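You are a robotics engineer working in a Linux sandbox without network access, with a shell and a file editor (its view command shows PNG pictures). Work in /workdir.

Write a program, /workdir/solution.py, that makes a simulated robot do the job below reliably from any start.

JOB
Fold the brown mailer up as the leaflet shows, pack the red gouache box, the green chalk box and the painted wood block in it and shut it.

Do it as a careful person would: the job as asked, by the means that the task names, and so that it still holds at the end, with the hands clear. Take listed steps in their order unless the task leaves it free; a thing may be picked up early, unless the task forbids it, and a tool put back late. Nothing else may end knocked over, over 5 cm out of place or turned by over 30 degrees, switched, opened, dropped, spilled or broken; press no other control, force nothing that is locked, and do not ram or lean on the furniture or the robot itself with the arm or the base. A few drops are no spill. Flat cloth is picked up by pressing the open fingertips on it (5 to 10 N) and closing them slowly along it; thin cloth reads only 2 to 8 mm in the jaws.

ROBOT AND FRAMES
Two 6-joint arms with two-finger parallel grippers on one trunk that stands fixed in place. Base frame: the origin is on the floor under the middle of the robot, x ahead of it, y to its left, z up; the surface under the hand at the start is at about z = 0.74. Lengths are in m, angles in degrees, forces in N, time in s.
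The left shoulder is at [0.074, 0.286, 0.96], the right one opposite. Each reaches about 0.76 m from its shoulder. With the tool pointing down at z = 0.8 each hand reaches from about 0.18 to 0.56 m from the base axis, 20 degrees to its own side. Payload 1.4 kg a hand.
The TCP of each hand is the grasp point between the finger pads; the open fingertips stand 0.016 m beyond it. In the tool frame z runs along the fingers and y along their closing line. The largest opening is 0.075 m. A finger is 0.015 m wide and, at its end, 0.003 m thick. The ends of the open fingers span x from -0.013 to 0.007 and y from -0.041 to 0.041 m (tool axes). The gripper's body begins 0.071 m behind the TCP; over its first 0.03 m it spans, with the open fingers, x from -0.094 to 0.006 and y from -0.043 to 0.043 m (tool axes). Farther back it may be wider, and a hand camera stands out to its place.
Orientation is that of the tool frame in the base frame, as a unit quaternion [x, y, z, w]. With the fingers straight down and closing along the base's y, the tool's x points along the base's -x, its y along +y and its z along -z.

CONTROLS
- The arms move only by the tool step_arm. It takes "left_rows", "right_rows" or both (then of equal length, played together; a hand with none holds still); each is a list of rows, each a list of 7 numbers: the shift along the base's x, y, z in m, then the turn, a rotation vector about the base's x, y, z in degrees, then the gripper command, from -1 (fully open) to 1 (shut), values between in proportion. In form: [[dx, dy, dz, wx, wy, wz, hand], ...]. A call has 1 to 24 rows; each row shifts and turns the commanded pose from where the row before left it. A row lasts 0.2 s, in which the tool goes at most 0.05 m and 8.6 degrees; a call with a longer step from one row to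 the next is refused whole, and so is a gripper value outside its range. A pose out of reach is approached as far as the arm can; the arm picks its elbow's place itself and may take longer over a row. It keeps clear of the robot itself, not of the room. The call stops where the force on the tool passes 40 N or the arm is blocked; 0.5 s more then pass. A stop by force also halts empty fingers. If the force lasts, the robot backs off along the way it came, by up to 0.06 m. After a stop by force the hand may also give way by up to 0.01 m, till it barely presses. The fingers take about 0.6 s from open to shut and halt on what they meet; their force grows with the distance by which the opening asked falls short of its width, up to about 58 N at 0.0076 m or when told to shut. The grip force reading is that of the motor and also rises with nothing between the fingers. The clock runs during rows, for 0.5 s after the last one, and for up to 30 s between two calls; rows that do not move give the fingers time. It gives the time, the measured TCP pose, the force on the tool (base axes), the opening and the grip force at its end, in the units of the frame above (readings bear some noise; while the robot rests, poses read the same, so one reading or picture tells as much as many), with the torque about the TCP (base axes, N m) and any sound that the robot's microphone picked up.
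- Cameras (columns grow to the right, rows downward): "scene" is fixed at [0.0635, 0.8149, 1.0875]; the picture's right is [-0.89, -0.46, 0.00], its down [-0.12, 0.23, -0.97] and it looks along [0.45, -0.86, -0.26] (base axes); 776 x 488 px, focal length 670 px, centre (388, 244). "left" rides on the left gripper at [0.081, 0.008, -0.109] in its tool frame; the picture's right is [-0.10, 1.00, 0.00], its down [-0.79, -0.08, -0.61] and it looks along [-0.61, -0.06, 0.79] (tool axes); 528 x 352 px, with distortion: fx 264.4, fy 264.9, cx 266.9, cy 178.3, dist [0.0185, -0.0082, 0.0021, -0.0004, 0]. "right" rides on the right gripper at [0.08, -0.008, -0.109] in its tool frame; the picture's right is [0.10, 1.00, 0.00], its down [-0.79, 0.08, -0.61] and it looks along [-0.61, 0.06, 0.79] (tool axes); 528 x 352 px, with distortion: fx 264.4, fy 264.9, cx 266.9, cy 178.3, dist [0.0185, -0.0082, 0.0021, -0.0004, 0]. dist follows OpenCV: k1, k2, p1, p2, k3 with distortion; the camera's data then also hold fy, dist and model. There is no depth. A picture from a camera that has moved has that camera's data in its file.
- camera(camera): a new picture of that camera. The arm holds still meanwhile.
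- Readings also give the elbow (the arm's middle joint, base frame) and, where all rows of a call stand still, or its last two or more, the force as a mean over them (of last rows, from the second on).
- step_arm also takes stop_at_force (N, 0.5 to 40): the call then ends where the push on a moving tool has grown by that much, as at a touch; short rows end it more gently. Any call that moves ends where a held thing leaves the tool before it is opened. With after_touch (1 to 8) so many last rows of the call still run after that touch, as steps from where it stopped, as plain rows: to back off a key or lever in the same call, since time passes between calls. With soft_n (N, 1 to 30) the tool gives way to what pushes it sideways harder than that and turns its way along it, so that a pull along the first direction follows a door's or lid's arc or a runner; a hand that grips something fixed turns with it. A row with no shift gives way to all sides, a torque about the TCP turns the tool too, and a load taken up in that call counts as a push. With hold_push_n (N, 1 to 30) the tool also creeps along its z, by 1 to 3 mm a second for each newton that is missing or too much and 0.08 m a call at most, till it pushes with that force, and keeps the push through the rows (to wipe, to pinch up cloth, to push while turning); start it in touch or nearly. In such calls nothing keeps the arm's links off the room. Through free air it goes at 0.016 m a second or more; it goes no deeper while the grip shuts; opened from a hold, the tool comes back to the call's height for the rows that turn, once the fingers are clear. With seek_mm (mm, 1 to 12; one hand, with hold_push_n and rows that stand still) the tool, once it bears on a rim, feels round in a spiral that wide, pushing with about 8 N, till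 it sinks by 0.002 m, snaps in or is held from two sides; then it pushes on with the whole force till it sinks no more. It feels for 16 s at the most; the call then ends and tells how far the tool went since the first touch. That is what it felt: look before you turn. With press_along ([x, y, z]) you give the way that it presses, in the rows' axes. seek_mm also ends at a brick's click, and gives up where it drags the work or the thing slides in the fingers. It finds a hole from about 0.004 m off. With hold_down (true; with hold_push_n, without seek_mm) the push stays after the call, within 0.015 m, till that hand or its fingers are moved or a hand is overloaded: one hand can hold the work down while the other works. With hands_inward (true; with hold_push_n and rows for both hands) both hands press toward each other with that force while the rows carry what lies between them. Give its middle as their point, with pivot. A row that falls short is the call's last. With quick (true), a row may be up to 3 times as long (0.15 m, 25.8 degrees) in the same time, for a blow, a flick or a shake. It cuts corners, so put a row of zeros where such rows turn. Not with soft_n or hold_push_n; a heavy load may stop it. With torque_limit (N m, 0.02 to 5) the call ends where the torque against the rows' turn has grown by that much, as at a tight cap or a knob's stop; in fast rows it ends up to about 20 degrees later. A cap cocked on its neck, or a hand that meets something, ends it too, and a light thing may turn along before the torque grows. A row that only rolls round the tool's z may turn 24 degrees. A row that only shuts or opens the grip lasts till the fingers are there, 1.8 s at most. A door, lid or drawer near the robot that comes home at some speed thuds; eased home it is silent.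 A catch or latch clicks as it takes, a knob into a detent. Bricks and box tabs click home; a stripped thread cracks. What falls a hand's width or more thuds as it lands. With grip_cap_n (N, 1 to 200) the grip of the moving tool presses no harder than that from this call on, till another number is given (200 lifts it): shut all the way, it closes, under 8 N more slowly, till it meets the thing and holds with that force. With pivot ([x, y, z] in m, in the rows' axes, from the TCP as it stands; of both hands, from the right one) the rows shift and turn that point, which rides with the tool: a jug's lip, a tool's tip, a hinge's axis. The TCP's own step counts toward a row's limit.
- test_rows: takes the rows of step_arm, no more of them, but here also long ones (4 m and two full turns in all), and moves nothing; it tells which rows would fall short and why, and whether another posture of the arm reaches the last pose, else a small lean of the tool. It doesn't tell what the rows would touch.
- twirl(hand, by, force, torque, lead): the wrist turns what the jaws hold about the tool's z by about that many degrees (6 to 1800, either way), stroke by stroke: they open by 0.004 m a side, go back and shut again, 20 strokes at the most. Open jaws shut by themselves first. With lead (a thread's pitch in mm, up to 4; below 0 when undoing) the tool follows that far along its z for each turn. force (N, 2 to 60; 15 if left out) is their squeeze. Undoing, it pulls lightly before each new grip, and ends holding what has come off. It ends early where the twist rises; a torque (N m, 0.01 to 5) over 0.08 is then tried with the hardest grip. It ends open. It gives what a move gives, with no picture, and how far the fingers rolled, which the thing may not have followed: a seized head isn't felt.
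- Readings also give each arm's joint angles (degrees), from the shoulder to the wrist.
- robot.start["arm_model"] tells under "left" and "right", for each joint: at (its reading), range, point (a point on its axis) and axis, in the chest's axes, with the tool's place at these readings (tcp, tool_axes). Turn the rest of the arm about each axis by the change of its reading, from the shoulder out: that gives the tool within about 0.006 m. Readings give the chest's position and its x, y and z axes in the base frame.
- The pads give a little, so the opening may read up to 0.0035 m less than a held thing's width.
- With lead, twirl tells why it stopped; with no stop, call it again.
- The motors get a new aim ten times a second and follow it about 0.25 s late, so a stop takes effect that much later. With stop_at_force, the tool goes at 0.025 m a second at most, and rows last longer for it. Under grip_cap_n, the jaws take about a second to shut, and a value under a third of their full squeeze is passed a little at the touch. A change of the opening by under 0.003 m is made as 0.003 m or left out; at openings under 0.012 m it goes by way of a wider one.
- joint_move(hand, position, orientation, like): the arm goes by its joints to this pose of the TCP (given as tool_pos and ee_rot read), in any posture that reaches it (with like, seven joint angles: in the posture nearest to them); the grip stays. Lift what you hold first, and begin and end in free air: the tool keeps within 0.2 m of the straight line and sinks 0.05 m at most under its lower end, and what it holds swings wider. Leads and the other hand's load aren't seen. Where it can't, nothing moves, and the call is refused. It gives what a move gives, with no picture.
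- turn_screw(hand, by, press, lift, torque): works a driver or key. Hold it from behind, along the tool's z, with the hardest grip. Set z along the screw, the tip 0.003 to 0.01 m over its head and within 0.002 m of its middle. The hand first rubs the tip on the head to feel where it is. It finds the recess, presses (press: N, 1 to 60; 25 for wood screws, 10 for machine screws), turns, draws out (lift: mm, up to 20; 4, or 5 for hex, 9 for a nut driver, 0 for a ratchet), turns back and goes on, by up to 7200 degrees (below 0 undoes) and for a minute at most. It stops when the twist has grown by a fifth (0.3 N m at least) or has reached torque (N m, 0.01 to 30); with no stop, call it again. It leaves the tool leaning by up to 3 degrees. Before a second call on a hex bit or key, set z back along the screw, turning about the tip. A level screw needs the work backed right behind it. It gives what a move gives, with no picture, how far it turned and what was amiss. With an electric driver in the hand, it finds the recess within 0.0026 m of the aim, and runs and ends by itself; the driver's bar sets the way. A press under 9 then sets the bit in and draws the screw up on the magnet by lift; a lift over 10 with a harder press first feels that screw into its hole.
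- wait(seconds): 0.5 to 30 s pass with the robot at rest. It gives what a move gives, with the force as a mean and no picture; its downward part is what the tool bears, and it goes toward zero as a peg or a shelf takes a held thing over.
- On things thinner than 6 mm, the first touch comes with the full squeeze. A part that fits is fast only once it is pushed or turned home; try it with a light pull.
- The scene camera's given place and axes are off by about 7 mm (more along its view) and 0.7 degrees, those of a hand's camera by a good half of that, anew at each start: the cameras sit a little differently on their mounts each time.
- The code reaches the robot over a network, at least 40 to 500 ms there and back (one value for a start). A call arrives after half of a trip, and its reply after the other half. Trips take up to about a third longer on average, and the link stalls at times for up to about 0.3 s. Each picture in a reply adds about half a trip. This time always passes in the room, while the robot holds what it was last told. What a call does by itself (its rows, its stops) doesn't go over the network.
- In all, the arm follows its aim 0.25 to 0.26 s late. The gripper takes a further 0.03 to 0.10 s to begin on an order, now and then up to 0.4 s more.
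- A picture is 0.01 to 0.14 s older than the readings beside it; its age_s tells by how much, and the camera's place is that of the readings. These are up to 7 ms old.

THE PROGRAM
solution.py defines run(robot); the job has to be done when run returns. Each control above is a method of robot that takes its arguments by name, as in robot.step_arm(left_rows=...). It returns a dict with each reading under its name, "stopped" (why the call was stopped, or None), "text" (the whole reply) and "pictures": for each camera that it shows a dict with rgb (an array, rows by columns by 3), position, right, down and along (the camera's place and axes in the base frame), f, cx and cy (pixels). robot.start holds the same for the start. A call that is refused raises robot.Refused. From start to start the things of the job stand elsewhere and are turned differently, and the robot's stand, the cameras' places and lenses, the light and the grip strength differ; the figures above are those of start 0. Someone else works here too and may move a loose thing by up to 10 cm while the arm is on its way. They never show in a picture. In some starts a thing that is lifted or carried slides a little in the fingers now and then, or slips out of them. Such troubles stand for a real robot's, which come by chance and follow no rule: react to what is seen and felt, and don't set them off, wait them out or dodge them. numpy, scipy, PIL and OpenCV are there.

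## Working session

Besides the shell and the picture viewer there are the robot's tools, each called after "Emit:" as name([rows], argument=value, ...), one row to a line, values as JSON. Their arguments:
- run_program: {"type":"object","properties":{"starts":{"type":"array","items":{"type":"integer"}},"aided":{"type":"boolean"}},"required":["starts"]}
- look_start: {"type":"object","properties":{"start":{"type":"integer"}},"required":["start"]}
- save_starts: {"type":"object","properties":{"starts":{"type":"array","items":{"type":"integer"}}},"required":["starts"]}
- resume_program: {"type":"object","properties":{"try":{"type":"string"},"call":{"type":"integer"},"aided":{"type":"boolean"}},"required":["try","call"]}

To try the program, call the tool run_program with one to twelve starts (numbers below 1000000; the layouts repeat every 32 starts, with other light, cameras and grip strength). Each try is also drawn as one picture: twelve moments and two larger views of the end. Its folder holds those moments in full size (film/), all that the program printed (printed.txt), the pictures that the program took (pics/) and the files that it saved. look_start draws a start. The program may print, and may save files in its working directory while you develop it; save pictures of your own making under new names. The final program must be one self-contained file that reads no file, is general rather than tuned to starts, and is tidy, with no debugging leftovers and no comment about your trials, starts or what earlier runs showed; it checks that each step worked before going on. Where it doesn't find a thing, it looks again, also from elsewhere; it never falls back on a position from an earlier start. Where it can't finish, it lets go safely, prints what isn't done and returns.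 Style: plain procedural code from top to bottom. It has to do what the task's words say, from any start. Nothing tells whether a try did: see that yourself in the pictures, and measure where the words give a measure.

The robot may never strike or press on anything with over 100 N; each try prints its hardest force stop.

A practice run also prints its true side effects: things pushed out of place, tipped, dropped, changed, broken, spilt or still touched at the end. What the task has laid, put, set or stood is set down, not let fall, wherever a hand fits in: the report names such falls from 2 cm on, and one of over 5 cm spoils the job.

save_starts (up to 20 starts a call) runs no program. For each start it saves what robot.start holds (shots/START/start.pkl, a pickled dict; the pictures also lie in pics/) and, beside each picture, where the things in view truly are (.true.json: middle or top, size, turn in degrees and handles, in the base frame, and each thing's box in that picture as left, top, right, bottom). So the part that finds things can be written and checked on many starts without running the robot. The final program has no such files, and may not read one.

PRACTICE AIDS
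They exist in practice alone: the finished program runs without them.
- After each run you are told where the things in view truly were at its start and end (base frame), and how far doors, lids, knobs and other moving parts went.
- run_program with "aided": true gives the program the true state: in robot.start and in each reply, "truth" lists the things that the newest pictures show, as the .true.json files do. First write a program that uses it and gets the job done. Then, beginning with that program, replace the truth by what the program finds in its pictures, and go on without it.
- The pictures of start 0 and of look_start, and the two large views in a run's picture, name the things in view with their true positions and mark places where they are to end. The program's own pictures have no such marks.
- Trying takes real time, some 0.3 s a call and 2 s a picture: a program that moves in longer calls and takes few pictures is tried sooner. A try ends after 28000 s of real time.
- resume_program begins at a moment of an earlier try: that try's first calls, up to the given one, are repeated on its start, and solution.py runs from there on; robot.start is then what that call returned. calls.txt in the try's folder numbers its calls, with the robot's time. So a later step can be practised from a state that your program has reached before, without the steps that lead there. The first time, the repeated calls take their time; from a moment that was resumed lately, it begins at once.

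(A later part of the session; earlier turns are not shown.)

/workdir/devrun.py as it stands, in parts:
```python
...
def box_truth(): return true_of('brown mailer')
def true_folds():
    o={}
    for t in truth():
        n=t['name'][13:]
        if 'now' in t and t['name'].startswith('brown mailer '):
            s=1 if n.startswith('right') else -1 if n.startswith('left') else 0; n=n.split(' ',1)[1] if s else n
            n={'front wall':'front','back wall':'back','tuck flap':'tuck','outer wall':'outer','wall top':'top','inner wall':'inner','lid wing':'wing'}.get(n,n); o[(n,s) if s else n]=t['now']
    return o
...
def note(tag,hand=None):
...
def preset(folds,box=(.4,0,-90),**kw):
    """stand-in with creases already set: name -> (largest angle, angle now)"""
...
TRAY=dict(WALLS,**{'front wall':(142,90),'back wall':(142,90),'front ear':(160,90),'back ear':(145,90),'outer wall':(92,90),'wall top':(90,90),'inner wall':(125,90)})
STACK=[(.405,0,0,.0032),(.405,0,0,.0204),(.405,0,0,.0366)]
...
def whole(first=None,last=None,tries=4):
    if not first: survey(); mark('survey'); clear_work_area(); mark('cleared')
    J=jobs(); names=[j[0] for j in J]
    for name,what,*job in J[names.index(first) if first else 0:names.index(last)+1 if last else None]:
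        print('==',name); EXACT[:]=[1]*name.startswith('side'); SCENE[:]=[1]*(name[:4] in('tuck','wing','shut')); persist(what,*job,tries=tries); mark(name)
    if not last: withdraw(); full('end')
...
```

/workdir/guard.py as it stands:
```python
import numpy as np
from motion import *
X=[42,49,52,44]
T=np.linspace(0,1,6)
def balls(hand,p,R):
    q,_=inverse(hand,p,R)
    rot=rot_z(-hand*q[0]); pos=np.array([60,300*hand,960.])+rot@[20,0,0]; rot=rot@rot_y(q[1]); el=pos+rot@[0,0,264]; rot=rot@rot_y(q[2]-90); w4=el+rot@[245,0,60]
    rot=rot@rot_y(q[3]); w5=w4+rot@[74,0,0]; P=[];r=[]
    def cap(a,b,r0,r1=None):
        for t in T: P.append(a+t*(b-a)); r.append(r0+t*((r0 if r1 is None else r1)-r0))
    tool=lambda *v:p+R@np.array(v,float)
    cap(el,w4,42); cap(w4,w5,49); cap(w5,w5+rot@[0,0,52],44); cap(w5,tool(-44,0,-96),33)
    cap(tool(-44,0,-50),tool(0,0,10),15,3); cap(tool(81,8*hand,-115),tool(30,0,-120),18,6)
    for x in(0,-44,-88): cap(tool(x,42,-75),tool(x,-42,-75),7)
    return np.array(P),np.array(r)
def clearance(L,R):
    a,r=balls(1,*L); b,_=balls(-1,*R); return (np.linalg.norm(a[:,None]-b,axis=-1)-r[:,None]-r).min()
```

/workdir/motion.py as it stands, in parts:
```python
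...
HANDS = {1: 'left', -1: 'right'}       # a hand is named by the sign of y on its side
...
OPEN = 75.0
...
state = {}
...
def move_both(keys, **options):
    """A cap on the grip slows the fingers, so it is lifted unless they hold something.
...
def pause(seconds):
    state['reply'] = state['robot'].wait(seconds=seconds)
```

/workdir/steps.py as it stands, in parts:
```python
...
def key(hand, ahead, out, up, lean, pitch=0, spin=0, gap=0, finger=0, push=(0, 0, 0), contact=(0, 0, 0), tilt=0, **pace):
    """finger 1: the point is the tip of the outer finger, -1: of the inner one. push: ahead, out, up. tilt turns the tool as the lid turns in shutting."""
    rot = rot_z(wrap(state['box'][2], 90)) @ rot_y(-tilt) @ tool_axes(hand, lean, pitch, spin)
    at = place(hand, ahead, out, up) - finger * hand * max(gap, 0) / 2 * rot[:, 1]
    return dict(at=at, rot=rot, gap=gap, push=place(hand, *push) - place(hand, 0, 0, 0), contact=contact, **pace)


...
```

View /workdir/runs/060_start0/film.png

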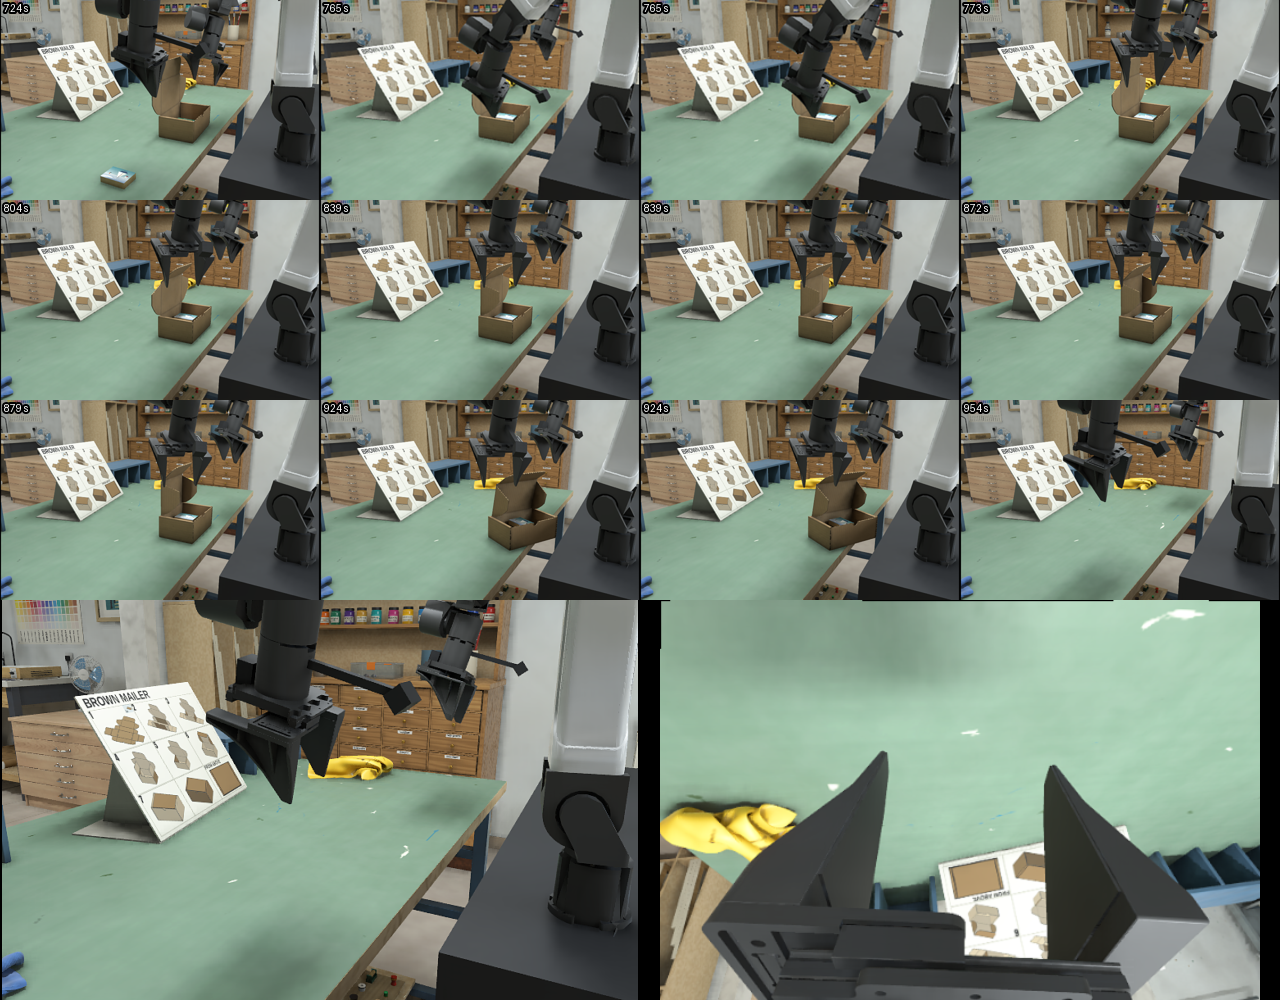

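```bash
cd /workdir; grep -v '^\s*$' runs/059_start0/printed.txt | cut -c1-200 | head -90; ls runs/059_start0 runs/060_start0 runs/060_start0/film
```

```text
== pai
307 732 regain l e(-3,2,-9) w1 F(0,0,0) g0 lt=94 rt=92 lfe=90 rfe=90 lO=90 rO=90 lI=86 rI=88 lbe=90 box(2,-5,0)
308 733 regain r e(0,4,0) w3 F(-1,1,-1) g0
308 733 look   box(3,-5,-1)
         agree 414/1  err[-3.2  4.8  0.5] 
311 740 hover  l e(-3,-2,-2) w1 F(2,0,-1) g75
         paint score 0.92 at [403.1 370.    1. ] err [-10.9   2.   -0. ] grip [ 1.  1. 33.]
312 747 grasp  l e(-2,0,-1) w1 F(-2,1,5) g50
314 753 carry  l e(1,0,-4) w0 F(-2,3,0) g50 F=89 B=90
315 756 down   l e(-1,1,2) w1 F(0,-1,4) g50
318 761 inbox  l e(-1,1,-3) w0 F(0,0,-2) g74 T=7
         paint score 1.08 err [ 1.8  3.8 -1. ] from box [ 1.  1. -1.] [(44, 0)]
MARK pai call 319 real 252
== flaps
326 772 look   rbe=90
         agree 791/1  err[-3.7  4.6  0.4] 
328 782 clamp  r e(0,1,-4) w1 F(1,2,4) g3 rW=2 box(6,-2,-2)
329 787 sweep  l e(13,1,9) w3 F(5,1,2) g0 T=36 box(4,-1,-1)
330 790 swept  l e(-5,-6,8) w3 F(-2,1,4) g0 T=121
332 797 free   l e(-1,3,-1) w1 F(-4,-1,0) g0 T=70 box(6,0,-2)
334 804 sweep  l e(-3,5,-7) w2 F(-2,3,2) g59 lW=120 box(0,0,-1)
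335 808 pinch  l e(0,2,-7) w1 F(-5,4,1) g5 rW=6 lW=172 box(3,-5,1)
337 816 sweep  r e(0,3,-5) w1 F(-2,2,1) g57 rW=127 box(2,-13,4)
338 825 pinch  r e(6,4,-4) w2 F(-1,3,2) g8 rW=172
340 835 left   l e(0,-2,-1) w1 F(0,0,-2) g0 r e(-1,-3,-1) w1 F(0,1,-2) g0 rW=103 lW=104 box(8,-10,3)
347 840 look   box(4,-4,0)
         agree 747/1 lid -1/-0 tuck 77/70 wing+1 59/103 wing-1 95/104 err[-3.5  4.2  0.3]  WRONG wing+1
MARK flaps call 347 real 1179
== shut
354 848 look   box(5,-4,0)
         agree 1101/1 lid 1/-0 tuck 63/70 err[-5.   4.4  0.1] 
356 857 V      r e(-1,-1,10) w2 F(3,1,2) g37 T=105 Lid=9 B=91 margin0
357 860 L48    r e(-5,-4,4) w2 F(-1,2,4) g37 T=107 Lid=46 box(6,-1,0)
358 861 L55    r e(-3,-5,4) w2 F(-1,1,4) g37 Lid=53 box(9,0,0)
359 863 L66    r e(-1,-5,16) w4 F(0,1,5) g37 Lid=56 box(11,1,0)
360 866 open   r e(6,-3,10) w4 F(2,0,1) g75 T=70 Lid=65
361 868 down   r e(1,-1,0) w1 F(2,-2,7) g75 T=60 Lid=85
363 878 free   r e(4,0,1) w1 F(-3,-1,0) g0 T=63 Lid=52 box(10,-4,-1)
370 883 look   box(7,-4,0)
         agree 884/1 lid 58/52 tuck 22/63 err[-6.5  4.2 -0.1]  WRONG tuck
372 892 V      r e(-6,-1,-3) w2 F(-1,1,3) g38 T=74 Lid=58
373 893 L48    r e(-4,0,-4) w1 F(-1,0,2) g38 Lid=61
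374 894 L55    r e(-6,0,-6) w2 F(-1,1,1) g38 Lid=65
375 896 L66    r e(-6,0,-3) w1 F(0,1,2) g38 Lid=72
376 900 open   r e(4,0,3) w2 F(1,0,0) g75 T=70 Lid=74
377 902 down   r e(2,0,0) w1 F(0,0,7) g75 T=58 Lid=85
379 911 free   r e(6,1,3) w2 F(-3,-1,0) g0 Lid=54 F=91
Traceback (most recent call last):
  File "/workdir/devrun.py", line 82, in guarded
    try: f()
         ~^^
  File "solution.py", line 3, in go
    def go(): state['adrift']=True; whole('pai',tries=1)
                                    ~~~~~^^^^^^^^^^^^^^^
  File "/workdir/devrun.py", line 167, in whole
    print('==',name); EXACT[:]=[1]*name.startswith('side'); SCENE[:]=[1]*(name in('flaps','shut')); persist(what,*job,tries=tries); mark(name)
                                                                                                    ~~~~~~~^^^^^^^^^^^^^^^^^^^^^^^
  File "/workdir/steps.py", line 73, in persist
    raise Trouble(what)
motion.Trouble: shutting the lid
MARK failed call 379 real 1812
runs/059_start0:
calls.txt
failed.pkl
film
film.png
flaps.pkl
in318.pics
item311.pics
look308.pics
look325.pics
look346.pics
look353.pics
look369.pics
pai.pkl
pics
printed.txt
solution.py

runs/060_start0:
calls.txt
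failed.pkl
film
film.png
in318.pics
item311.pics
look308.pics
look325.pics
look339.pics
look357.pics
look372.pics
look379.pics
look400.pics
pai.pkl
pics
printed.txt
solution.py
tuck.pkl
wing+1.pkl
wing-1.pkl

runs/060_start0/film:
00_724s.png
01_765s.png
02_765s.png
03_773s.png
04_804s.png
05_839s.png
06_839s.png
07_872s.png
08_879s.png
09_924s.png
10_924s.png
11_954s.png
```

```bash
cd /workdir; cat sim.py
```

```text
"""Home-made stand-in for the robot and the mailer, for designing motions."""
import numpy as np, mujoco, cv2, json, pickle, copy
from scipy.spatial import ConvexHull
from scipy.spatial.transform import Rotation as Rot
import guard
from dev import fk, ik, jac, Rz, R0
H=('left','right'); DT=0.001
def mirror(P): return [(-u,v) for u,v in P[::-1]]
def rect(u0,u1,v0,v1): return [(u0,v0),(u1,v0),(u1,v1),(u0,v1)]
# name: parent, pivot(u,v), axis, outline, hinge length
PAN={'base':(None,(0,0),None,rect(-90.7,90.7,-56.5,56.5),0),
 'front wall':('base',(0,-56.5),(-1,0,0),rect(-87.4,87.4,-125,-56.5),175),
 'back wall':('base',(0,56.5),(1,0,0),rect(-87.4,87.4,56.5,125.7),175),
 'lid':('back wall',(0,125.7),(1,0,0),rect(-79.7,79.7,125.7,235.3),160),
 'tuck flap':('lid',(0,235.3),(1,0,0),[(-77,235.3),(77,235.3),(77,277),(74.5,288),(66,296),(55,299),(-55,299),(-66,296),(-74.5,288),(-77,277)],152)}
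for sd,s in(('right',1),('left',-1)):
    f=(lambda P:P) if s>0 else mirror; ax=(0,-s,0)
    ear=[(89.4,60),(139,60),(141.5,62),(141.5,107),(118,121.5),(89.4,122.5)]
    PAN[sd+' back ear']=('back wall',(87.4*s,91.7),ax,f(ear),63)
    PAN[sd+' front ear']=('front wall',(87.4*s,-91.7),ax,f([(u,-v) for u,v in ear[::-1]]),63)
    PAN[sd+' outer wall']=('base',(90.7*s,0),ax,f(rect(90.7,159.8,-57.5,57.5)),113)
    PAN[sd+' wall top']=(sd+' outer wall',(159.8*s,0),ax,f(rect(159.8,166.7,-52,52)),104)
    PAN[sd+' inner wall']=(sd+' wall top',(166.7*s,0),ax,f([(166.7,-52),(233,-51),(233,51),(166.7,52)]),104)
    PAN[sd+' lid wing']=('lid',(79.7*s,179),ax,f([(79.7,128),(99.5,132.7),(109,138.3),(118.3,146.2),(130.4,159.3),(142,175.5),(142,208),(79.7,230)]),103)
ITEMS={'red gouache box':((78,46,17),(150,30,40)),'green chalk box':((72,42,16),(20,80,72)),'painted wood block':((66,50,16),(165,195,215))}
def fpiece(levels,s):
    return np.array([(x,s*y,z) for z,x0,y0,y1 in levels for x in(x0,6) for y in(y0,y1)])/1000
FING=[[(16,-5,0,2.2),(0,-24,0,4.8),(-10,-34,0,6.5)],[(-10,-34,0,6.5),(-20,-44,.3,10),(-34,-64,1,17)],[(-34,-64,1,17),(-46,-97,2,22),(-55,-97,2,24)],[(-55,-50,2,24),(-70,-50,2,24)]]
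def box(c,h): return np.array([(c[0]+a*h[0],c[1]+b*h[1],c[2]+d*h[2]) for a in(-1,1) for b in(-1,1) for d in(-1,1)],float)
def cyl(a,b,r,n=8):
    a=np.array(a,float);b=np.array(b,float);d=(b-a)/np.linalg.norm(b-a);e=np.cross(d,[.3,.5,.8]);e/=np.linalg.norm(e);f=np.cross(d,e)
    return np.array([p+r*(e*np.cos(t)+f*np.sin(t)) for p in(a,b) for t in np.arange(n)*2*np.pi/n])
def faces(V):
    h=ConvexHull(V); out={}
    for eq,s in zip(h.equations,h.simplices): out.setdefault(tuple(np.round(eq,4)),set()).update(s)
    F=[]
    for eq,ix in out.items():
        n=np.array(eq[:3]); P=V[list(ix)]; c=P.mean(0); e=P[0]-c; f=np.cross(n,e); F.append((n,P[np.argsort(np.arctan2((P-c)@f,(P-c)@e))]))
    return F
S=lambda x:' '.join('%.6g'%v for v in np.ravel(x))
CAMS={'left':([.081,.008,-.109],[[-.0995,.995,0],[-.7885,-.0789,-.6099],[-.6069,-.0607,.7925]]),'right':([.08,-.008,-.109],[[.0995,.995,0],[-.7885,.0789,-.6099],[-.6069,.0607,.7925]])}
class Refused(Exception): pass
class Sim:
    Refused=Refused
    def __init__(s,start=15,mailer=None,err=0,seed=0,mu=1.0,kc=.48,keep=0.6,edge=None,items=None,aided=True,render=True,fric=1.0):
        rng=s.rng=np.random.default_rng(seed); st=pickle.load(open(f'/workdir/shots/{start}/start.pkl','rb')); T={}
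        for c in('scene','left','right'):
            for t in json.load(open(f'/workdir/shots/{start}/pics/000_{c}.true.json'))['things']: T[t['name']]=t
        mx,my,yaw=mailer or (*T['brown mailer']['centre'][:2],T['brown mailer']['yaw'])
        for n,(x,y,w,*z) in zip(ITEMS,items or []): T[n]=dict(centre=[x,y],yaw=w,z=sum(z))
        s.edge=edge or EDGE.get(start,mx-0.19); s.keep=keep; s.kc=kc; s.aided=aided; s.render=render; s.vis=[]; A=[]
        def geom(body,V,col,fr=0.5,mass=None,ct=1,ca=1,pr=0,name=''):
            n=len(A); A.append(f'<mesh name="m{n}" vertex="{S(V)}"/>'); s.vis.append((body,faces(np.array(V)),col,np.array(V)))
            return f'<geom name="{name}#{n}" type="mesh" mesh="m{n}" friction="{fr} .005 .0001" priority="{pr}" contype="{ct}" conaffinity="{ca}" mass="{mass or 0}"/>'
        W=f'<geom name="table" type="box" pos="{s.edge+.5} 0 .69" size=".5 .9 .05" friction=".6 .005 .0001" priority="1"/>'; s.vis.append(('world',faces(box((s.edge+.5,0,.72),(.5,.9,.02))),(133,149,138),None))
        W+=geom('world',box((.045,0,.8615),(.105,.5,.0315)),(55,55,60),name='platform')
        lx=s.edge+.5; W+=geom('world',np.array([(lx+a,y,z) for y in(-.2,.2) for a,z in((0,.74),(.004,.74),(.17,1.02),(.174,1.02))]),(235,235,228),name='leaflet')
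        I=lambda m,p=(0,0,0),i=1e-3:f'<inertial pos="{S(p)}" mass="{m}" diaginertia="{i} {i} {i}"/>'
        s.fr={}
        for h in H:
            g=1 if h=='right' else -1; ct=2 if g>0 else 4; kw=dict(ct=ct,ca=7-ct)
            fl=np.radians([.42,1.45,1.12,1.3,1.15,.95])*[80,80,80,10,10,10]*fric*(1+err*rng.uniform(-.2,.2,6)); s.fr[h]=fl
            J=lambda j,ax:f'<joint name="{h}{j}" axis="{S(ax)}" armature="{.032 if j<3 else .003}" damping="{5 if j<3 else 1.2}" frictionloss="{fl[j]}" solreffriction=".004 1" solimpfriction=".99 .999 .001" stiffness="{80 if j<3 else 10}" ref="{90 if j in(2,4) else 0}"/>'
            B=lambda n,p:f'<body name="{h}{n}" pos="{S(p)}" gravcomp="1">'
            W+=B(0,(.06,-.3*g,.96))+J(0,(0,0,g))+I(.3)+geom(h+'0',cyl((0,0,-.065),(0,0,.03),.04),(50,50,52),ct=0,ca=0)
            W+=B(1,(.02,0,0))+J(1,(0,1,0))+I(1.47,(0,0,.13),.01)+geom(h+'1',cyl((0,0,0),(0,0,.28),.035),(215,215,215),name=h+' upper',ct=0,ca=0)
            W+=B(2,(0,0,.264))+J(2,(0,1,0))+I(.98,(.12,0,.05),.006)+geom(h+'2',cyl((0,0,.05),(.245,0,.06),.032),(215,215,215),name=h+' fore',**kw)
            W+=B(3,(.245,0,.06))+J(3,(0,1,0))+I(.47,(.05,0,.04))+geom(h+'3',cyl((0,-.035,0),(0,.035,0),.032),(50,50,52),name=h+' wrist',**kw)+geom(h+'3',cyl((.074,0,.03),(.074,0,.095),.031),(50,50,52),name=h+' motor',**kw)
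            W+=B(4,(.074,0,0))+J(4,(0,0,-g))+I(.4,(.01,0,0))+geom(h+'4',cyl((-.025,0,0),(.04,0,0),.029),(50,50,52),name=h+' wrist',**kw)
            W+=B(5,(0,0,0))+J(5,(g,0,0))+I(.55,(.07,0,0))
            t=h+'tool'; W+=f'<body name="{t}" pos=".1663 0 -.044" xyaxes="0 0 -1 0 1 0" gravcomp="1">'
            W+=geom(t,box((-.044,0,-.078),(.05,.043,.007)),(50,50,52),name=h+' body',**kw)+geom(t,cyl((-.044,0,-.085),(-.044,0,-.128),.029),(50,50,52),name=h+' body',**kw)+geom(t,box((-.083,0,-.097),(.01,.012,.013)),(50,50,52),name=h+' body',**kw)
            n0=len(s.vis); W+=geom(t,cyl((-.02,0,-.122),(.08,-.008*g,-.122),.005,4),(50,50,52),name=h+' stalk',**kw)+geom(t,box((.089,-.008*g,-.12),(.014,.014,.014)),(50,50,52),name=h+' camera',**kw)
            s.__dict__.setdefault('own',{})[h]=(n0,n0+1)
            for k in(1,-1):
                W+=f'<body name="{h}f{k}" gravcomp="1"><joint name="{h}f{k}" type="slide" axis="0 {k} 0" armature=".3" damping="150"/>'+I(.07,(-.03,0,-.04),1e-4)+''.join(geom(f'{h}f{k}',fpiece(L,k),(45,45,48),fr=mu,pr=1,name=f'{h} finger{k}.{i}',**kw) for i,L in enumerate(FING))+'</body>'
            W+='</body>'*7
        def panel(n):
            par,pv,ax,P,L=PAN[n]; P=np.array(P,float); V=np.array([(*(p-pv),z) for p in P for z in(-1.5,1.5)])/1000; m=ConvexHull(P).volume*.6e-6
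            if par: o=f'<body name="{n}" gravcomp=".8" pos="{S((np.array(pv)-PAN[par][1])/1000)} 0"><joint name="{n}" axis="{S(ax)}" stiffness="{kc*L/1000}" damping="{L*2e-5}" armature="4e-5" frictionloss=".01" solreffriction=".004 1" solimpfriction=".9999 .9999 .001" range="{-2 if n=='lid' else -140} 178"/>'
            else: o=f'<body name="base" pos="{mx} {my} .7415" euler="0 0 {yaw}"><freejoint/>'
            return o+geom(n,V,(195,160,118),fr=.5,mass=m,name=n)+''.join(panel(c) for c in PAN if PAN[c][0]==n)+'</body>'
        W+=panel('base')
        for n,(sz,col) in ITEMS.items():
            t=T[n]; W+=f'<body name="{n}" pos="{S(t["centre"][:2])} {.74+sz[2]/2000+t.get('z',0)}" euler="0 0 {t["yaw"]}"><freejoint/>'+geom(n,box((0,0,0),np.array(sz)/2000),col,mass=.03,name=n)+'</body>'
        X=''.join(f'<exclude body1="{a}" body2="{b}"/>' for sd in H for a,b in[(sd+' outer wall',sd+' inner wall'),('back wall',sd+' lid wing'),(sd+' back ear',sd+' lid wing'),(sd+' back ear','lid'),(sd+' back ear',sd+' front ear')])
        E=''.join(f'<joint joint1="{h}f1" joint2="{h}f-1" solref=".003 1" solimp=".99 .999 .001"/>' for h in H)
        s.m=m=mujoco.MjModel.from_xml_string(f'<mujoco><option timestep="{DT}" integrator="implicitfast" cone="elliptic" impratio="20" noslip_iterations="2"><flag multiccd="enable"/></option><default><geom solref=".003 1" solimp=".97 .995 .0005"/></default><asset>{"".join(A)}</asset><worldbody>{W}</worldbody><contact>{X}</contact><equality>{E}</equality></mujoco>')
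        s.d=d=mujoco.MjData(m); s.qa={h:[m.joint(f'{h}{j}').qposadr[0] for j in range(6)] for h in H}
        s.fa={h:[(m.joint(f'{h}f{k}').qposadr[0],m.joint(f'{h}f{k}').dofadr[0]) for k in(1,-1)] for h in H}
        s.cr=[n for n in PAN if n!='base']; s.ca=np.array([m.joint(n).qposadr[0] for n in s.cr]); s.cd=np.array([m.joint(n).dofadr[0] for n in s.cr]); s.cj=np.array([m.joint(n).id for n in s.cr])
        s.off={}; s.mount={}; s.cmd={}; s.g={}; s.gs={}; s.qc={}
        for h in H:
            s.cmd[h]=(np.array(st[h+'_tool_pos']),Rot.from_quat(st[h+'_ee_rot']).as_matrix()); q=ik(h,*s.cmd[h])[0]; s.qc[h]=q
            o=rng.normal(0,2.3,6)*[.6,.5,.7,1.2,1,1.2]; J=jac(h,ik(h,np.array([.36,.1 if h=='left' else -.1,.78]),np.diag([-1.,1,-1]))[0])[:3,:3]; Jf=jac(h,ik(h,np.array([.36,.1 if h=='left' else -.1,.78]),np.diag([-1.,1,-1]))[0])[:3]
            o[:3]-=np.degrees(np.linalg.solve(J,Jf@np.radians(o)-rng.normal(0,.003,3))); s.off[h]=o*err
            s.mount[h]=(err*rng.normal(0,.0023,3),Rot.from_rotvec(err*rng.normal(0,.25,3),degrees=True).as_matrix())
            d.qpos[s.qa[h]]=m.qpos_spring[s.qa[h]]=np.radians(q+s.off[h]); s.g[h]=-1; s.gs[h]=.075
            for a,_ in s.fa[h]: d.qpos[a]=.0375
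        s.scene={k:v for k,v in st['pictures']['scene'].items() if k!='rgb'}; s.mount['scene']=(err*rng.normal(0,.004,3),Rot.from_rotvec(err*rng.normal(0,.4,3),degrees=True).as_matrix())
        s.lock={h:False for h in H}; s.sounds=[]; s.t=0; s.queue=[]; s.film=[]; s.filmdt=None; s.touch={}; s.peak=0; s.cap={h:58 for h in H}; s.F={h:np.zeros(3) for h in H}; s.ncalls=0; s.amin=np.zeros(len(s.cr)); s.amax=np.zeros(len(s.cr)); s.hook=None
        s.gname=[m.geom(i).name.split('#')[0] for i in range(m.ngeom)]
        mujoco.mj_forward(m,d); s.run(.1); s.t=0; s.start=s.reply(); s.start['pictures']={c:s.picture(c) for c in('scene',)+H} if render else {}
    def ang(s): return dict(zip(s.cr,np.degrees(s.d.qpos[s.ca])))
    def run(s,T,target=None):
        m,d=s.m,s.d; n=int(round(T/.005)); q0=dict(s.qc); f6=np.zeros(6)
        for i in range(n):
            if target: s.qc={h:q0[h]+(target[h]-q0[h])*(i+1)/n for h in H}
            s.queue.append((dict(s.qc),dict(s.g))); qc,g=s.queue[0] if len(s.queue)<30 else s.queue.pop(0)
            for h in H:
                if i==0: qq=np.degrees(d.qpos[s.qa[h]]); m.dof_frictionloss[m.joint(h+'1').dofadr[0]]=s.fr[h][1]/1.45*(264*np.sin(np.radians(qq[1]))+245*np.cos(np.radians(qq[1]+qq[2]-90))+60*np.sin(np.radians(qq[1]+qq[2]-90))+130*np.cos(np.radians(qq[1]+qq[2]-90+qq[3]))-30)/210
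                m.qpos_spring[s.qa[h]]=np.radians(qc[h]+s.off[h]); want=.0375*(1-g[h]) if g[h]<1 else -.008
                s.gs[h]+=np.clip(want-s.gs[h],-.000625 if s.cap[h]>57 or getattr(s,'still',0) or s.gs[h]<s.gap(h)-.0005 else -.00011,.000625); gap=sum(d.qpos[a] for a,_ in s.fa[h])
                f=np.clip(7600*(s.gs[h]-gap),-s.cap[h],58)+(20000*-gap if gap<0 else 0)
                for _,a in s.fa[h]: d.qfrc_applied[a]=f
            th=d.qpos[s.ca]; r=getattr(s,'rest',0*th); s.amin=np.minimum(s.amin,th); s.amax=np.maximum(s.amax,th); y=np.radians(13); mx=np.maximum(s.amax,-s.amin)
            sg=np.sign(th); A=np.abs(th); r=r*sg; slow=np.maximum(0,s.keep/.6*.57*A-.12); fast=np.maximum(0,s.keep/.6*.49*A-.11)
            r=np.where((slow>r)&(A>y),r+(slow-r)*.005/3.5,r); r=np.where(A>y,np.maximum(r,fast),r)*sg
            back=np.radians(31); r=np.where(r>0,np.minimum(r,np.maximum(th+back,0)),np.maximum(r,np.minimum(th-back,0))); m.qpos_spring[s.ca]=r
            M=s.kc*np.array([PAN[c][4]*(1.35 if 'top' in c else 1) for c in s.cr])/1000
            k=.84*M*np.interp(mx,[.5,1.2],[1.12,1])/np.maximum(.28,.531*mx+.147); s.rest=r; kf=.16*M/.02
            s.anchor=np.clip(getattr(s,'anchor',th),th-.02,th+.02); m.jnt_stiffness[s.cj]=k+kf; m.qpos_spring[s.ca]=(k*r+kf*s.anchor)/(k+kf); m.dof_frictionloss[s.cd]=0
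            for h in H:
                i0,i1,i2=[s.cr.index(h+x) for x in(' outer wall',' wall top',' inner wall')]; a=th[[i0,i1,i2]]
                tip=-69.1*np.cos(a[0])-6.9*np.cos(a[0]+a[1])-67*np.cos(a.sum()); z=69.1*np.sin(a[0])+6.9*np.sin(a[0]+a[1])+67*np.sin(a.sum())
                if not s.lock[h] and a.sum()>4.3 and tip<10.5 and z<5 and a[1]>1.25:
                    s.lock[h]=True; s.sounds.append('click, click')
                if s.lock[h]: m.qpos_spring[s.ca[[i0,i1,i2]]]=np.pi/2; m.jnt_stiffness[s.cj[[i0,i1,i2]]]=3; m.dof_damping[s.cd[[i0,i1,i2]]]=.02
            mujoco.mj_step(m,d,5); s.t+=.005
            if i%4==0:
                F={h:np.zeros(3) for h in H}
                for k in range(d.ncon):
                    c=d.contact[k]; a,b=s.gname[c.geom1],s.gname[c.geom2]
                    ra,rb=[x.split()[-1].startswith(('finger','body','camera','stalk','wrist','motor','fore')) for x in(a,b)]
                    if getattr(s,'cards',0) and not(ra or rb) and 'table' not in(a,b):
                        mujoco.mj_contactForce(m,d,k,f6); s.cards[a,b]=max(s.cards.get((a,b),0),f6[0])
                    if ra or rb or 'leaflet' in(a,b) or 'platform' in(a,b):
                        mujoco.mj_contactForce(m,d,k,f6); f=c.frame.reshape(3,3).T@f6[:3]
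                        if ra: F[a.split()[0]]-=f
                        if rb: F[b.split()[0]]+=f
                        key=(a,b) if ra else (b,a); s.touch[key]=max(s.touch.get(key,0),f6[0])
                s.F=F; s.peak=max(s.peak,*[np.linalg.norm(f) for f in F.values()])
            if s.filmdt and s.t>=len(s.film)*s.filmdt+s.film0: s.film.append((s.t,d.xpos.copy(),d.xmat.copy(),s.ang()))
    def record(s,dt): s.film=[]; s.filmdt=dt; s.film0=s.t
    def q(s,h): return np.degrees(s.d.qpos[s.qa[h]])-s.off[h]
    def gap(s,h): return max(0,sum(s.d.qpos[a] for a,_ in s.fa[h]))
    def truth(s):
        out=[]
        for n,b in[('brown mailer','base')]+[(n,n) for n in ITEMS]:
            b=s.d.body(b); R=b.xmat.reshape(3,3); out.append(dict(name=n,centre=b.xpos.tolist(),yaw=round(float(np.degrees(np.arctan2(R[1,0],R[0,0]))),1),tilt=round(float(np.degrees(np.arccos(min(1,R[2,2]))))),size=list(np.array(ITEMS.get(n,[(181,113,3)])[0])/1000)))
        return out+[dict(name='brown mailer '+n,now=round(float(a),1)) for n,a in s.ang().items()]
    def reply(s,stopped=None,note=''):
        r=dict(stopped=stopped,time=round(s.t,1),pictures={},text='time: %.1f'%s.t+note+(''.join('\nsound: '+x for x in s.sounds))); s.sounds=[]
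        for h in H:
            q=s.q(h); p,R=fk(h,q); r.update({h+'_tool_pos':np.round(p,4).tolist(),h+'_ee_rot':np.round(Rot.from_matrix(R).as_quat(),3).tolist(),h+'_contact_force':np.round(s.F[h],1).tolist(),h+'_finger_gap':round(s.gap(h),4),h+'_gripper_force':round(max(0,-s.d.qfrc_applied[s.fa[h][0][1]]),1),h+'_joint angles':np.round(np.insert(q,2,0),1).tolist()})
        if s.aided: r['truth']=s.truth()
        s.ncalls+=1
        if s.hook: s.hook(s)
        return r
    def step_arm(s,left_rows=None,right_rows=None,grip_cap_n=None,stop_at_force=None):
        rows={h:v for h,v in zip(H,(left_rows,right_rows)) if v}; n=len(next(iter(rows.values()))); assert 1<=n<=24 and all(len(v)==n for v in rows.values())
        for h,v in rows.items():
            if grip_cap_n: s.cap[h]=min(58,grip_cap_n)
            for x in v:
                if np.linalg.norm(x[:3])>.05 or np.linalg.norm(x[3:6])>8.6 or abs(x[6])>1: raise Refused('row too long')
        s.run(.1); note=''
        for i in range(n):
            tg=dict(s.qc); s.still=0
            for h,v in rows.items():
                x=v[i]; c=(s.cmd[h][0]+x[:3],Rot.from_rotvec(x[3:6],degrees=True).as_matrix()@s.cmd[h][1]); q,mg=ik(h,*c)
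                if mg<0: note+=f'\n{h} hand out of reach, approached as far as the arm can: row {i+1} {q}'; continue
                s.still=max(s.still,abs(s.g[h]-x[6])*.3*(not np.abs(x[:6]).max()>1e-7)); s.cmd[h]=c; tg[h]=q; s.g[h]=x[6]
            s.clear=min(getattr(s,'clear',999),guard.clearance(*[(1000*s.cmd[h][0],s.cmd[h][1]) for h in H]))
            s.run(.2+s.still,tg); s.still=0
            if note: break
        s.run(.5); return s.reply(note=note)
    def joint_move(s,**k): return s.wait(.5)
    def wait(s,seconds): s.run(seconds); return s.reply()
    def camera(s,camera):
        s.run(.1); r=dict(stopped=None,text='taken',pictures={camera:s.picture(camera) if s.render else None}); s.ncalls+=1
        if s.aided: r['truth']=s.truth()
        return r
    def picture(s,c):
        dp,dR=s.mount[c]
        if c=='scene':
            cam=dict(s.scene); A=dR@np.array([cam['right'],cam['down'],cam['along']]).T; p=cam['position']+dp; size=(776,488); skip=()
        else:
            pc,Ac=map(np.array,CAMS[c]); p,R=fk(c,s.q(c)); A=R@Ac.T
            cam=dict(position=p+R@pc,right=A[:,0],down=A[:,1],along=A[:,2],f=264.4,fy=264.4,cx=266.9,cy=178.3,dist=np.zeros(5),age_s=.03)
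            p,R=fk(c,s.q(c)+s.off[c]); p=p+R@(pc+dp); A=R@dR@Ac.T; size=(528,352); skip=s.own[c]
        im=s.draw(p,A,cam['f']*2,(cam['cx']*2+.5,cam['cy']*2+.5),(size[0]*2,size[1]*2),skip=skip)
        im=cv2.GaussianBlur(cv2.resize(im,size,interpolation=cv2.INTER_AREA),(0,0),.6)+s.rng.normal(0,2.5,(size[1],size[0],3))
        cam['rgb']=np.clip(im,0,255).astype('u1'); return cam
    def draw(s,p,A,f,c,size,xs=None,skip=(),outline=False):
        xp,xm=xs or (s.d.xpos,s.d.xmat); im=np.full((size[1],size[0],3),(170,165,160),'f4'); Z=np.zeros((size[1],size[0]),'f4'); light=np.array([-.35,.45,.82])
        X=((np.arange(size[0])-c[0])/f).astype('f4'); Y=((np.arange(size[1])-c[1])/f).astype('f4')
        for k,(b,F,col,_) in enumerate(s.vis):
            if k in skip: continue
            i=s.m.body(b).id; R=xm[i].reshape(3,3); Rc=A.T@R; t=A.T@(xp[i]-p)
            for n,P in F:
                Q=P@Rc.T+t; nc=Rc@n; dd=nc@Q[0]
                if dd>-1e-6 or Q[:,2].max()<.02: continue
                if Q[:,2].min()<.02:
                    L=[]
                    for a,e in zip(Q,np.roll(Q,-1,0)):
                        if a[2]>=.02: L.append(a)
                        if (a[2]>=.02)!=(e[2]>=.02): L.append(a+(e-a)*(.02-a[2])/(e[2]-a[2]))
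                    Q=np.array(L)
                g=Q[:,:2]/Q[:,2:]*f+c; x0,y0=np.maximum(np.floor(g.min(0)).astype(int),0); x1,y1=np.minimum(np.ceil(g.max(0)).astype(int)+1,size)
                if x1<=x0 or y1<=y0: continue
                mk=np.zeros((y1-y0,x1-x0),'u1'); pts=np.round((g-(x0,y0))*16).astype('i4'); cv2.fillConvexPoly(mk,pts,1,shift=4)
                if outline: cv2.polylines(mk,[pts],True,2,shift=4)
                w=np.minimum((nc[0]*X[None,x0:x1]+nc[1]*Y[y0:y1,None]+nc[2])/dd,1/Q[:,2].min()); ok=(mk>0)&(w>Z[y0:y1,x0:x1]); Z[y0:y1,x0:x1][ok]=w[ok]
                sh=.55+.2*(R@n)[2]+.3*max(0,(R@n)@light); sh*=.45 if b in PAN and abs(n[2])<.5 else 1
                cc=np.array(col)*sh*(2.2 if outline and col[0]<60 and b not in ITEMS else 1)
                if outline and b.startswith('left') and b not in PAN: cc=cc*(.8,.9,1.35)
                im[y0:y1,x0:x1][ok]=cc
                if outline: im[y0:y1,x0:x1][ok&(mk==2)]=cc*.6
        return im
    def view(s,az=200,el=30,dist=.6,at=None,size=(400,320),xs=None):
        at=(xs[0] if xs else s.d.xpos)[s.m.body('base').id]+[0,0,.06] if at is None else np.array(at); a,e=np.radians([az,el]); z=-np.array([np.cos(a)*np.cos(e),np.sin(a)*np.cos(e),np.sin(e)]); x=np.cross(z,[0,0,1]); x/=np.linalg.norm(x)
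        return np.clip(s.draw(at-z*dist,np.c_[x,np.cross(z,x),z],size[0]*1.45,(size[0]/2,size[1]/2),size,xs,skip=(1,),outline=True),0,255).astype('u1')[...,::-1].copy()
    def sheet(s,name='v/f.png',n=12,cols=4,t0=None,t1=None,**kw):
        F=[f for f in s.film if (t0 is None or f[0]>=t0) and (t1 is None or f[0]<=t1)]; ims=[]
        for i in np.linspace(0,len(F)-1,n).round().astype(int):
            t,xp,xm,a=F[i]; im=s.view(xs=(xp,xm),**kw); cv2.putText(im,'%.1f'%t,(4,16),0,.55,(0,0,255),2); ims.append(im)
        cv2.imwrite('/workdir/'+name,np.vstack([np.hstack(ims[i:i+cols]) for i in range(0,n,cols)]))
    def touched(s,least=.05):
        t=s.touch; s.touch={}; p=s.peak; s.peak=0; return 'peak %.0f '%p+'; '.join(f'{a}|{b} {f:.1f}' for (a,b),f in t.items() if f>least)
    def snapshot(s): return copy.deepcopy({k:v for k,v in s.__dict__.items() if k not in('vis','film','hook')})
    def restore(s,snap): s.__dict__.update(copy.deepcopy(snap))
EDGE={0:.28,1:.25,4:.16,6:.15,9:.29,11:.14,13:.2,17:.19,20:.245,22:.3,27:.25,29:.12,15:.235}
```

```bash
cd /workdir; grep -n '' runs/059_start0/calls.txt | sed -n '326,334p' | cut -c1-600; echo; grep -n '' runs/060_start0/calls.txt | sed -n '326,335p' | cut -c1-600; ls -la steps*.py; ls /tmp/*.py 2>/dev/null | head
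```

```text
326:326 773.7 s camera
327:327 780.4 s step_arm
328:328 782.1 s step_arm
329:329 787.2 s step_arm
330:330 789.6 s step_arm
331:331 794.4 s wait
332:332 797.3 s step_arm
333:333 803.3 s step_arm
334:334 804.2 s step_arm

326:326 772.7 s camera
327:327 779.0 s step_arm
328:328 780.7 s step_arm
329:329 786.2 s step_arm
330:330 788.1 s step_arm
331:331 790.8 s wait
332:332 793.5 s step_arm
333:333 796.8 s step_arm
334:334 799.5 s step_arm
335:335 799.8 s camera
-rw-r--r-- 1 agent agent 39827 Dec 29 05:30 steps.py
-rw-r--r-- 1 agent agent 24841 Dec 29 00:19 steps_v1.py
```

```bash
cd /workdir; cat t20.py
```

```text
from devrun import *
import sys
def start(err,folds={'front wall':(137,79),'back wall':(139,67),'tuck flap':(70,8)},show=1,**kw):
    import io,contextlib
    with contextlib.redirect_stdout(io.StringIO()):
        s=preset(folds,box=(.392,0,-90),**kw)
        for n in('front wall','back wall'): s.rest[s.cr.index(n)]=np.radians(64.5)
        pause(1); note('')
    s.cards={(0,0):0}; SHOW[0]=show
    for h in HANDS: state[h]['shift']=np.array([0,0,err[2]*1.])
    state['box']=box_truth()+[err[0],err[1],0]; state['folds']={'front':80,'back':70}; print('err',err,{k:true_folds()[k] for k in('front','back')}); return s
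if __name__=='__main__':
    for err in eval(sys.argv[1]):
        s=start(err)
        try: fold_ears(int(sys.argv[2]))
        except Trouble as e: print(e)
```

```bash
cd /workdir; sed -i "s/range=\"{-2 if n=='lid' else -140} 178\"/range=\"{-2 if n=='lid' else -140} 172\"/" sim.py; grep -c '} 172' sim.py
cat > t21.py <<'E'
"""closing in the stand-in without pictures: t21.py "[(kc,mu,dx,dy,dz)]" first last"""
from devrun import *
import sys,io,contextlib
def start(kc,mu,*err,folds=TRAY,show=2):
    with contextlib.redirect_stdout(io.StringIO()):
        s=preset(folds,box=(.392,0,-90),items=[(.392,0,0,z) for *_,z in STACK],kc=kc,mu=mu)
        for h in('left','right'): s.lock[h]=True
        pause(1); note('')
    s.cards={(0,0):0}; SHOW[0]=show
    for h in HANDS: state[h]['shift']=np.array([0,0,err[2]*1.])
    def look(loose,views=((-15,150,175,3,0,-85,OPEN),),farther={}):
        ahead,out,*view=views[-1]; move_both({h:[key(h,ahead,out,*view)] for h in HANDS})
        state['box']=box_truth()+[err[0],err[1],0]; state['folds'].update(true_folds()); return [state['folds'][k] for k in loose]
    steps.look_at_box=look; print('kc,mu,err',kc,mu,err); return s
if __name__=='__main__':
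    import devrun; devrun.mark=lambda n:None
    for c in eval(sys.argv[1]):
        s=start(*c)
        try: whole(*sys.argv[2:4],tries=1)
        except Trouble as e: print(e)
E
time python3 t21.py "[(.9,.4,0,0,0),(.7,.4,0,0,0),(.9,1,0,0,0)]" tuck tuck | cut -c1-200
```

```text
1
kc,mu,err 0.9 0.4 (0, 0, 0)
== tuck
  7  14 clamp  r e(-1,-2,-1) w0 F(0,0,0) g3 box(2,3,-3)  {rf-1|rW 7 rf1|Lid 23 rf-1|Lid 11 rf1|rW 8} <>
  9  21 swept  l e(3,-4,14) w3 F(-2,0,2) g0 Lid=2 T=110  {rf1|Lid 9 rf1|rW 11 rf-1|Lid 9 rf-1|rW 8 lf1|T 2} <>
 12  29 free   l e(1,3,1) w0 F(0,0,0) g0 T=65  {rf1|Lid 8 rf1|rW 10 rf-1|Lid 7 rf-1|rW 8} <>
kc,mu,err 0.7 0.4 (0, 0, 0)
== tuck
  7  14 clamp  r e(-1,-2,-1) w0 F(0,0,0) g3 box(2,3,-3)  {rf-1|rW 8 rf1|Lid 23 rf-1|Lid 14 rf1|rW 7} <>
  9  21 swept  l e(2,-2,10) w2 F(-1,1,2) g0 Lid=2 T=116  {rf1|Lid 14 rf1|rW 4 rf-1|Lid 15 rf-1|rW 5} <>
 12  29 free   l e(1,3,1) w0 F(0,0,0) g0 T=69  {rf1|Lid 6 rf1|rW 10 rf-1|Lid 7 rf-1|rW 8} <>
kc,mu,err 0.9 1 (0, 0, 0)
== tuck
  7  14 clamp  r e(-1,-2,-1) w0 F(0,0,0) g3 box(2,3,-3)  {rf-1|rW 7 rf1|Lid 23 rf-1|Lid 12 rf1|rW 4} <>
  9  21 swept  l e(5,1,11) w2 F(-1,3,3) g0 Lid=2 T=116  {rf1|Lid 9 rf1|rW 8 rf-1|Lid 8 rf-1|rW 8} <>
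 12  29 free   l e(1,3,1) w0 F(0,0,0) g0 T=68 box(3,2,-3)  {rf1|Lid 7 rf1|rW 9 rf-1|Lid 6 rf-1|rW 8} <>
real	0m32.493s
user	0m32.347s
sys	0m0.164s
```

```bash
cd /workdir; (python3 t21.py "[(1.2,.4,0,0,0),(1.5,.4,0,0,0)]" tuck tuck > /tmp/a.txt &  python3 t21.py "[(1.2,1,0,0,0),(1.0,.3,4,0,-4)]" tuck tuck > /tmp/b.txt; wait); cut -c1-150 /tmp/a.txt /tmp/b.txt | grep -v clamp; grep -n "sweep\|swept" /workdir/runs/058_start0/printed.txt | cut -c1-120 | head -40
```

```text
kc,mu,err 1.2 0.4 (0, 0, 0)
== tuck
  9  21 swept  l e(8,-7,28) w6 F(-1,1,5) g0 Lid=2 T=90  {rf1|Lid 10 rf1|rW 11 rf-1|Lid 9 rf-1|rW 8 lf1|T 3 lf-1|T 3} <>
 12  29 free   l e(1,3,1) w0 F(0,0,0) g0 T=52  {lf1|T 3 lf-1|T 3 rf1|Lid 9 rf1|rW 7 rf-1|Lid 8 rf-1|rW 8} <>
kc,mu,err 1.5 0.4 (0, 0, 0)
== tuck
  9  21 swept  l e(11,-7,33) w8 F(-1,1,5) g0 Lid=2 T=79  {rf1|Lid 9 rf1|rW 11 rf-1|Lid 9 rf-1|rW 8 lf-1|T 4 lf1|T 5} <>
 12  29 free   l e(1,3,1) w0 F(0,0,0) g0 T=45  {lf1|T 3 lf-1|T 4 rf1|Lid 14 rf1|rW 8 rf-1|Lid 10 rf-1|rW 8} <>
kc,mu,err 1.2 1 (0, 0, 0)
== tuck
  9  21 swept  l e(5,0,14) w3 F(-1,3,4) g0 Lid=3 T=110  {rf1|Lid 9 rf1|rW 8 rf-1|Lid 9 rf-1|rW 8 lf1|T 3 lf-1|T 3} <>
 12  29 free   l e(1,3,1) w0 F(0,0,0) g0 B=88 T=65 box(4,2,-3)  {lf1|T 2 lf-1|T 2 rf1|Lid 7 rf1|rW 5 rf-1|Lid 17 rf-1|rW 4} <>
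kc,mu,err 1.0 0.3 (4, 0, -4)
== tuck
  9  21 swept  l e(2,-6,18) w4 F(-1,1,3) g0 B=88 Lid=3 T=100  {rf1|Lid 6 rf1|rW 10 rf-1|Lid 7 rf-1|rW 8 lf-1|T 2 lf1|T 3} <>
 12  29 free   l e(1,3,1) w0 F(0,0,0) g0 Lid=1 T=58  {rf1|Lid 5 rf1|rW 10 rf-1|Lid 7 rf-1|rW 8} <>
10:139 323 sweep  l e(2,3,-3) w1 F(5,1,-3) g0 lbe=20
11:140 325 sweep  l e(-1,5,-5) w1 F(3,2,-3) g0 lbe=43 B=77
12:141 327 sweep  l e(-6,5,-7) w1 F(4,2,-2) g0 lbe=66
13:142 328 sweep  l e(-9,4,-8) w2 F(2,1,-3) g0 lbe=90
14:143 330 sweep  l e(-7,5,-7) w2 F(-1,2,-2) g0 lbe=119 B=70
15:144 331 sweep  l e(-5,2,-3) w1 F(-3,2,2) g0 lbe=149 B=57
18:149 346 sweep  l e(-12,7,-8) w3 F(-3,3,2) g0 lfe=31 F=86 margin4
21:152 352 sweep  l e(-6,6,-5) w2 F(-2,2,1) g60 lfe=63
22:153 353 sweep  l e(-4,7,-4) w2 F(-2,2,2) g60 lfe=80
23:154 355 sweep  l e(1,7,-2) w2 F(-1,2,1) g60 lfe=100 F=77
32:169 395 sweep  r e(5,0,-5) w2 F(5,1,-2) g0 rbe=19
33:170 396 sweep  r e(-3,4,-8) w1 F(3,1,-2) g0 rbe=51 B=80
34:171 398 sweep  r e(-5,3,-8) w1 F(2,2,-2) g0 rbe=74
35:172 400 sweep  r e(-6,4,-8) w2 F(2,2,-3) g0 rbe=95 B=75
36:173 401 sweep  r e(-3,1,-6) w1 F(0,1,-2) g0 rbe=124 B=69
37:174 403 sweep  r e(-3,2,-4) w1 F(-3,2,2) g0 rbe=148 B=58
40:179 418 sweep  r e(-11,6,-10) w3 F(-4,3,3) g0 rfe=27 lfe=84 F=88
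43:182 424 sweep  r e(1,4,-3) w2 F(-3,1,1) g60 rfe=71 F=84
44:183 425 sweep  r e(1,5,-3) w2 F(-2,2,2) g60 rfe=88 F=82
45:184 426 sweep  r e(3,4,-2) w2 F(-2,2,2) g60 rfe=107 F=76
```

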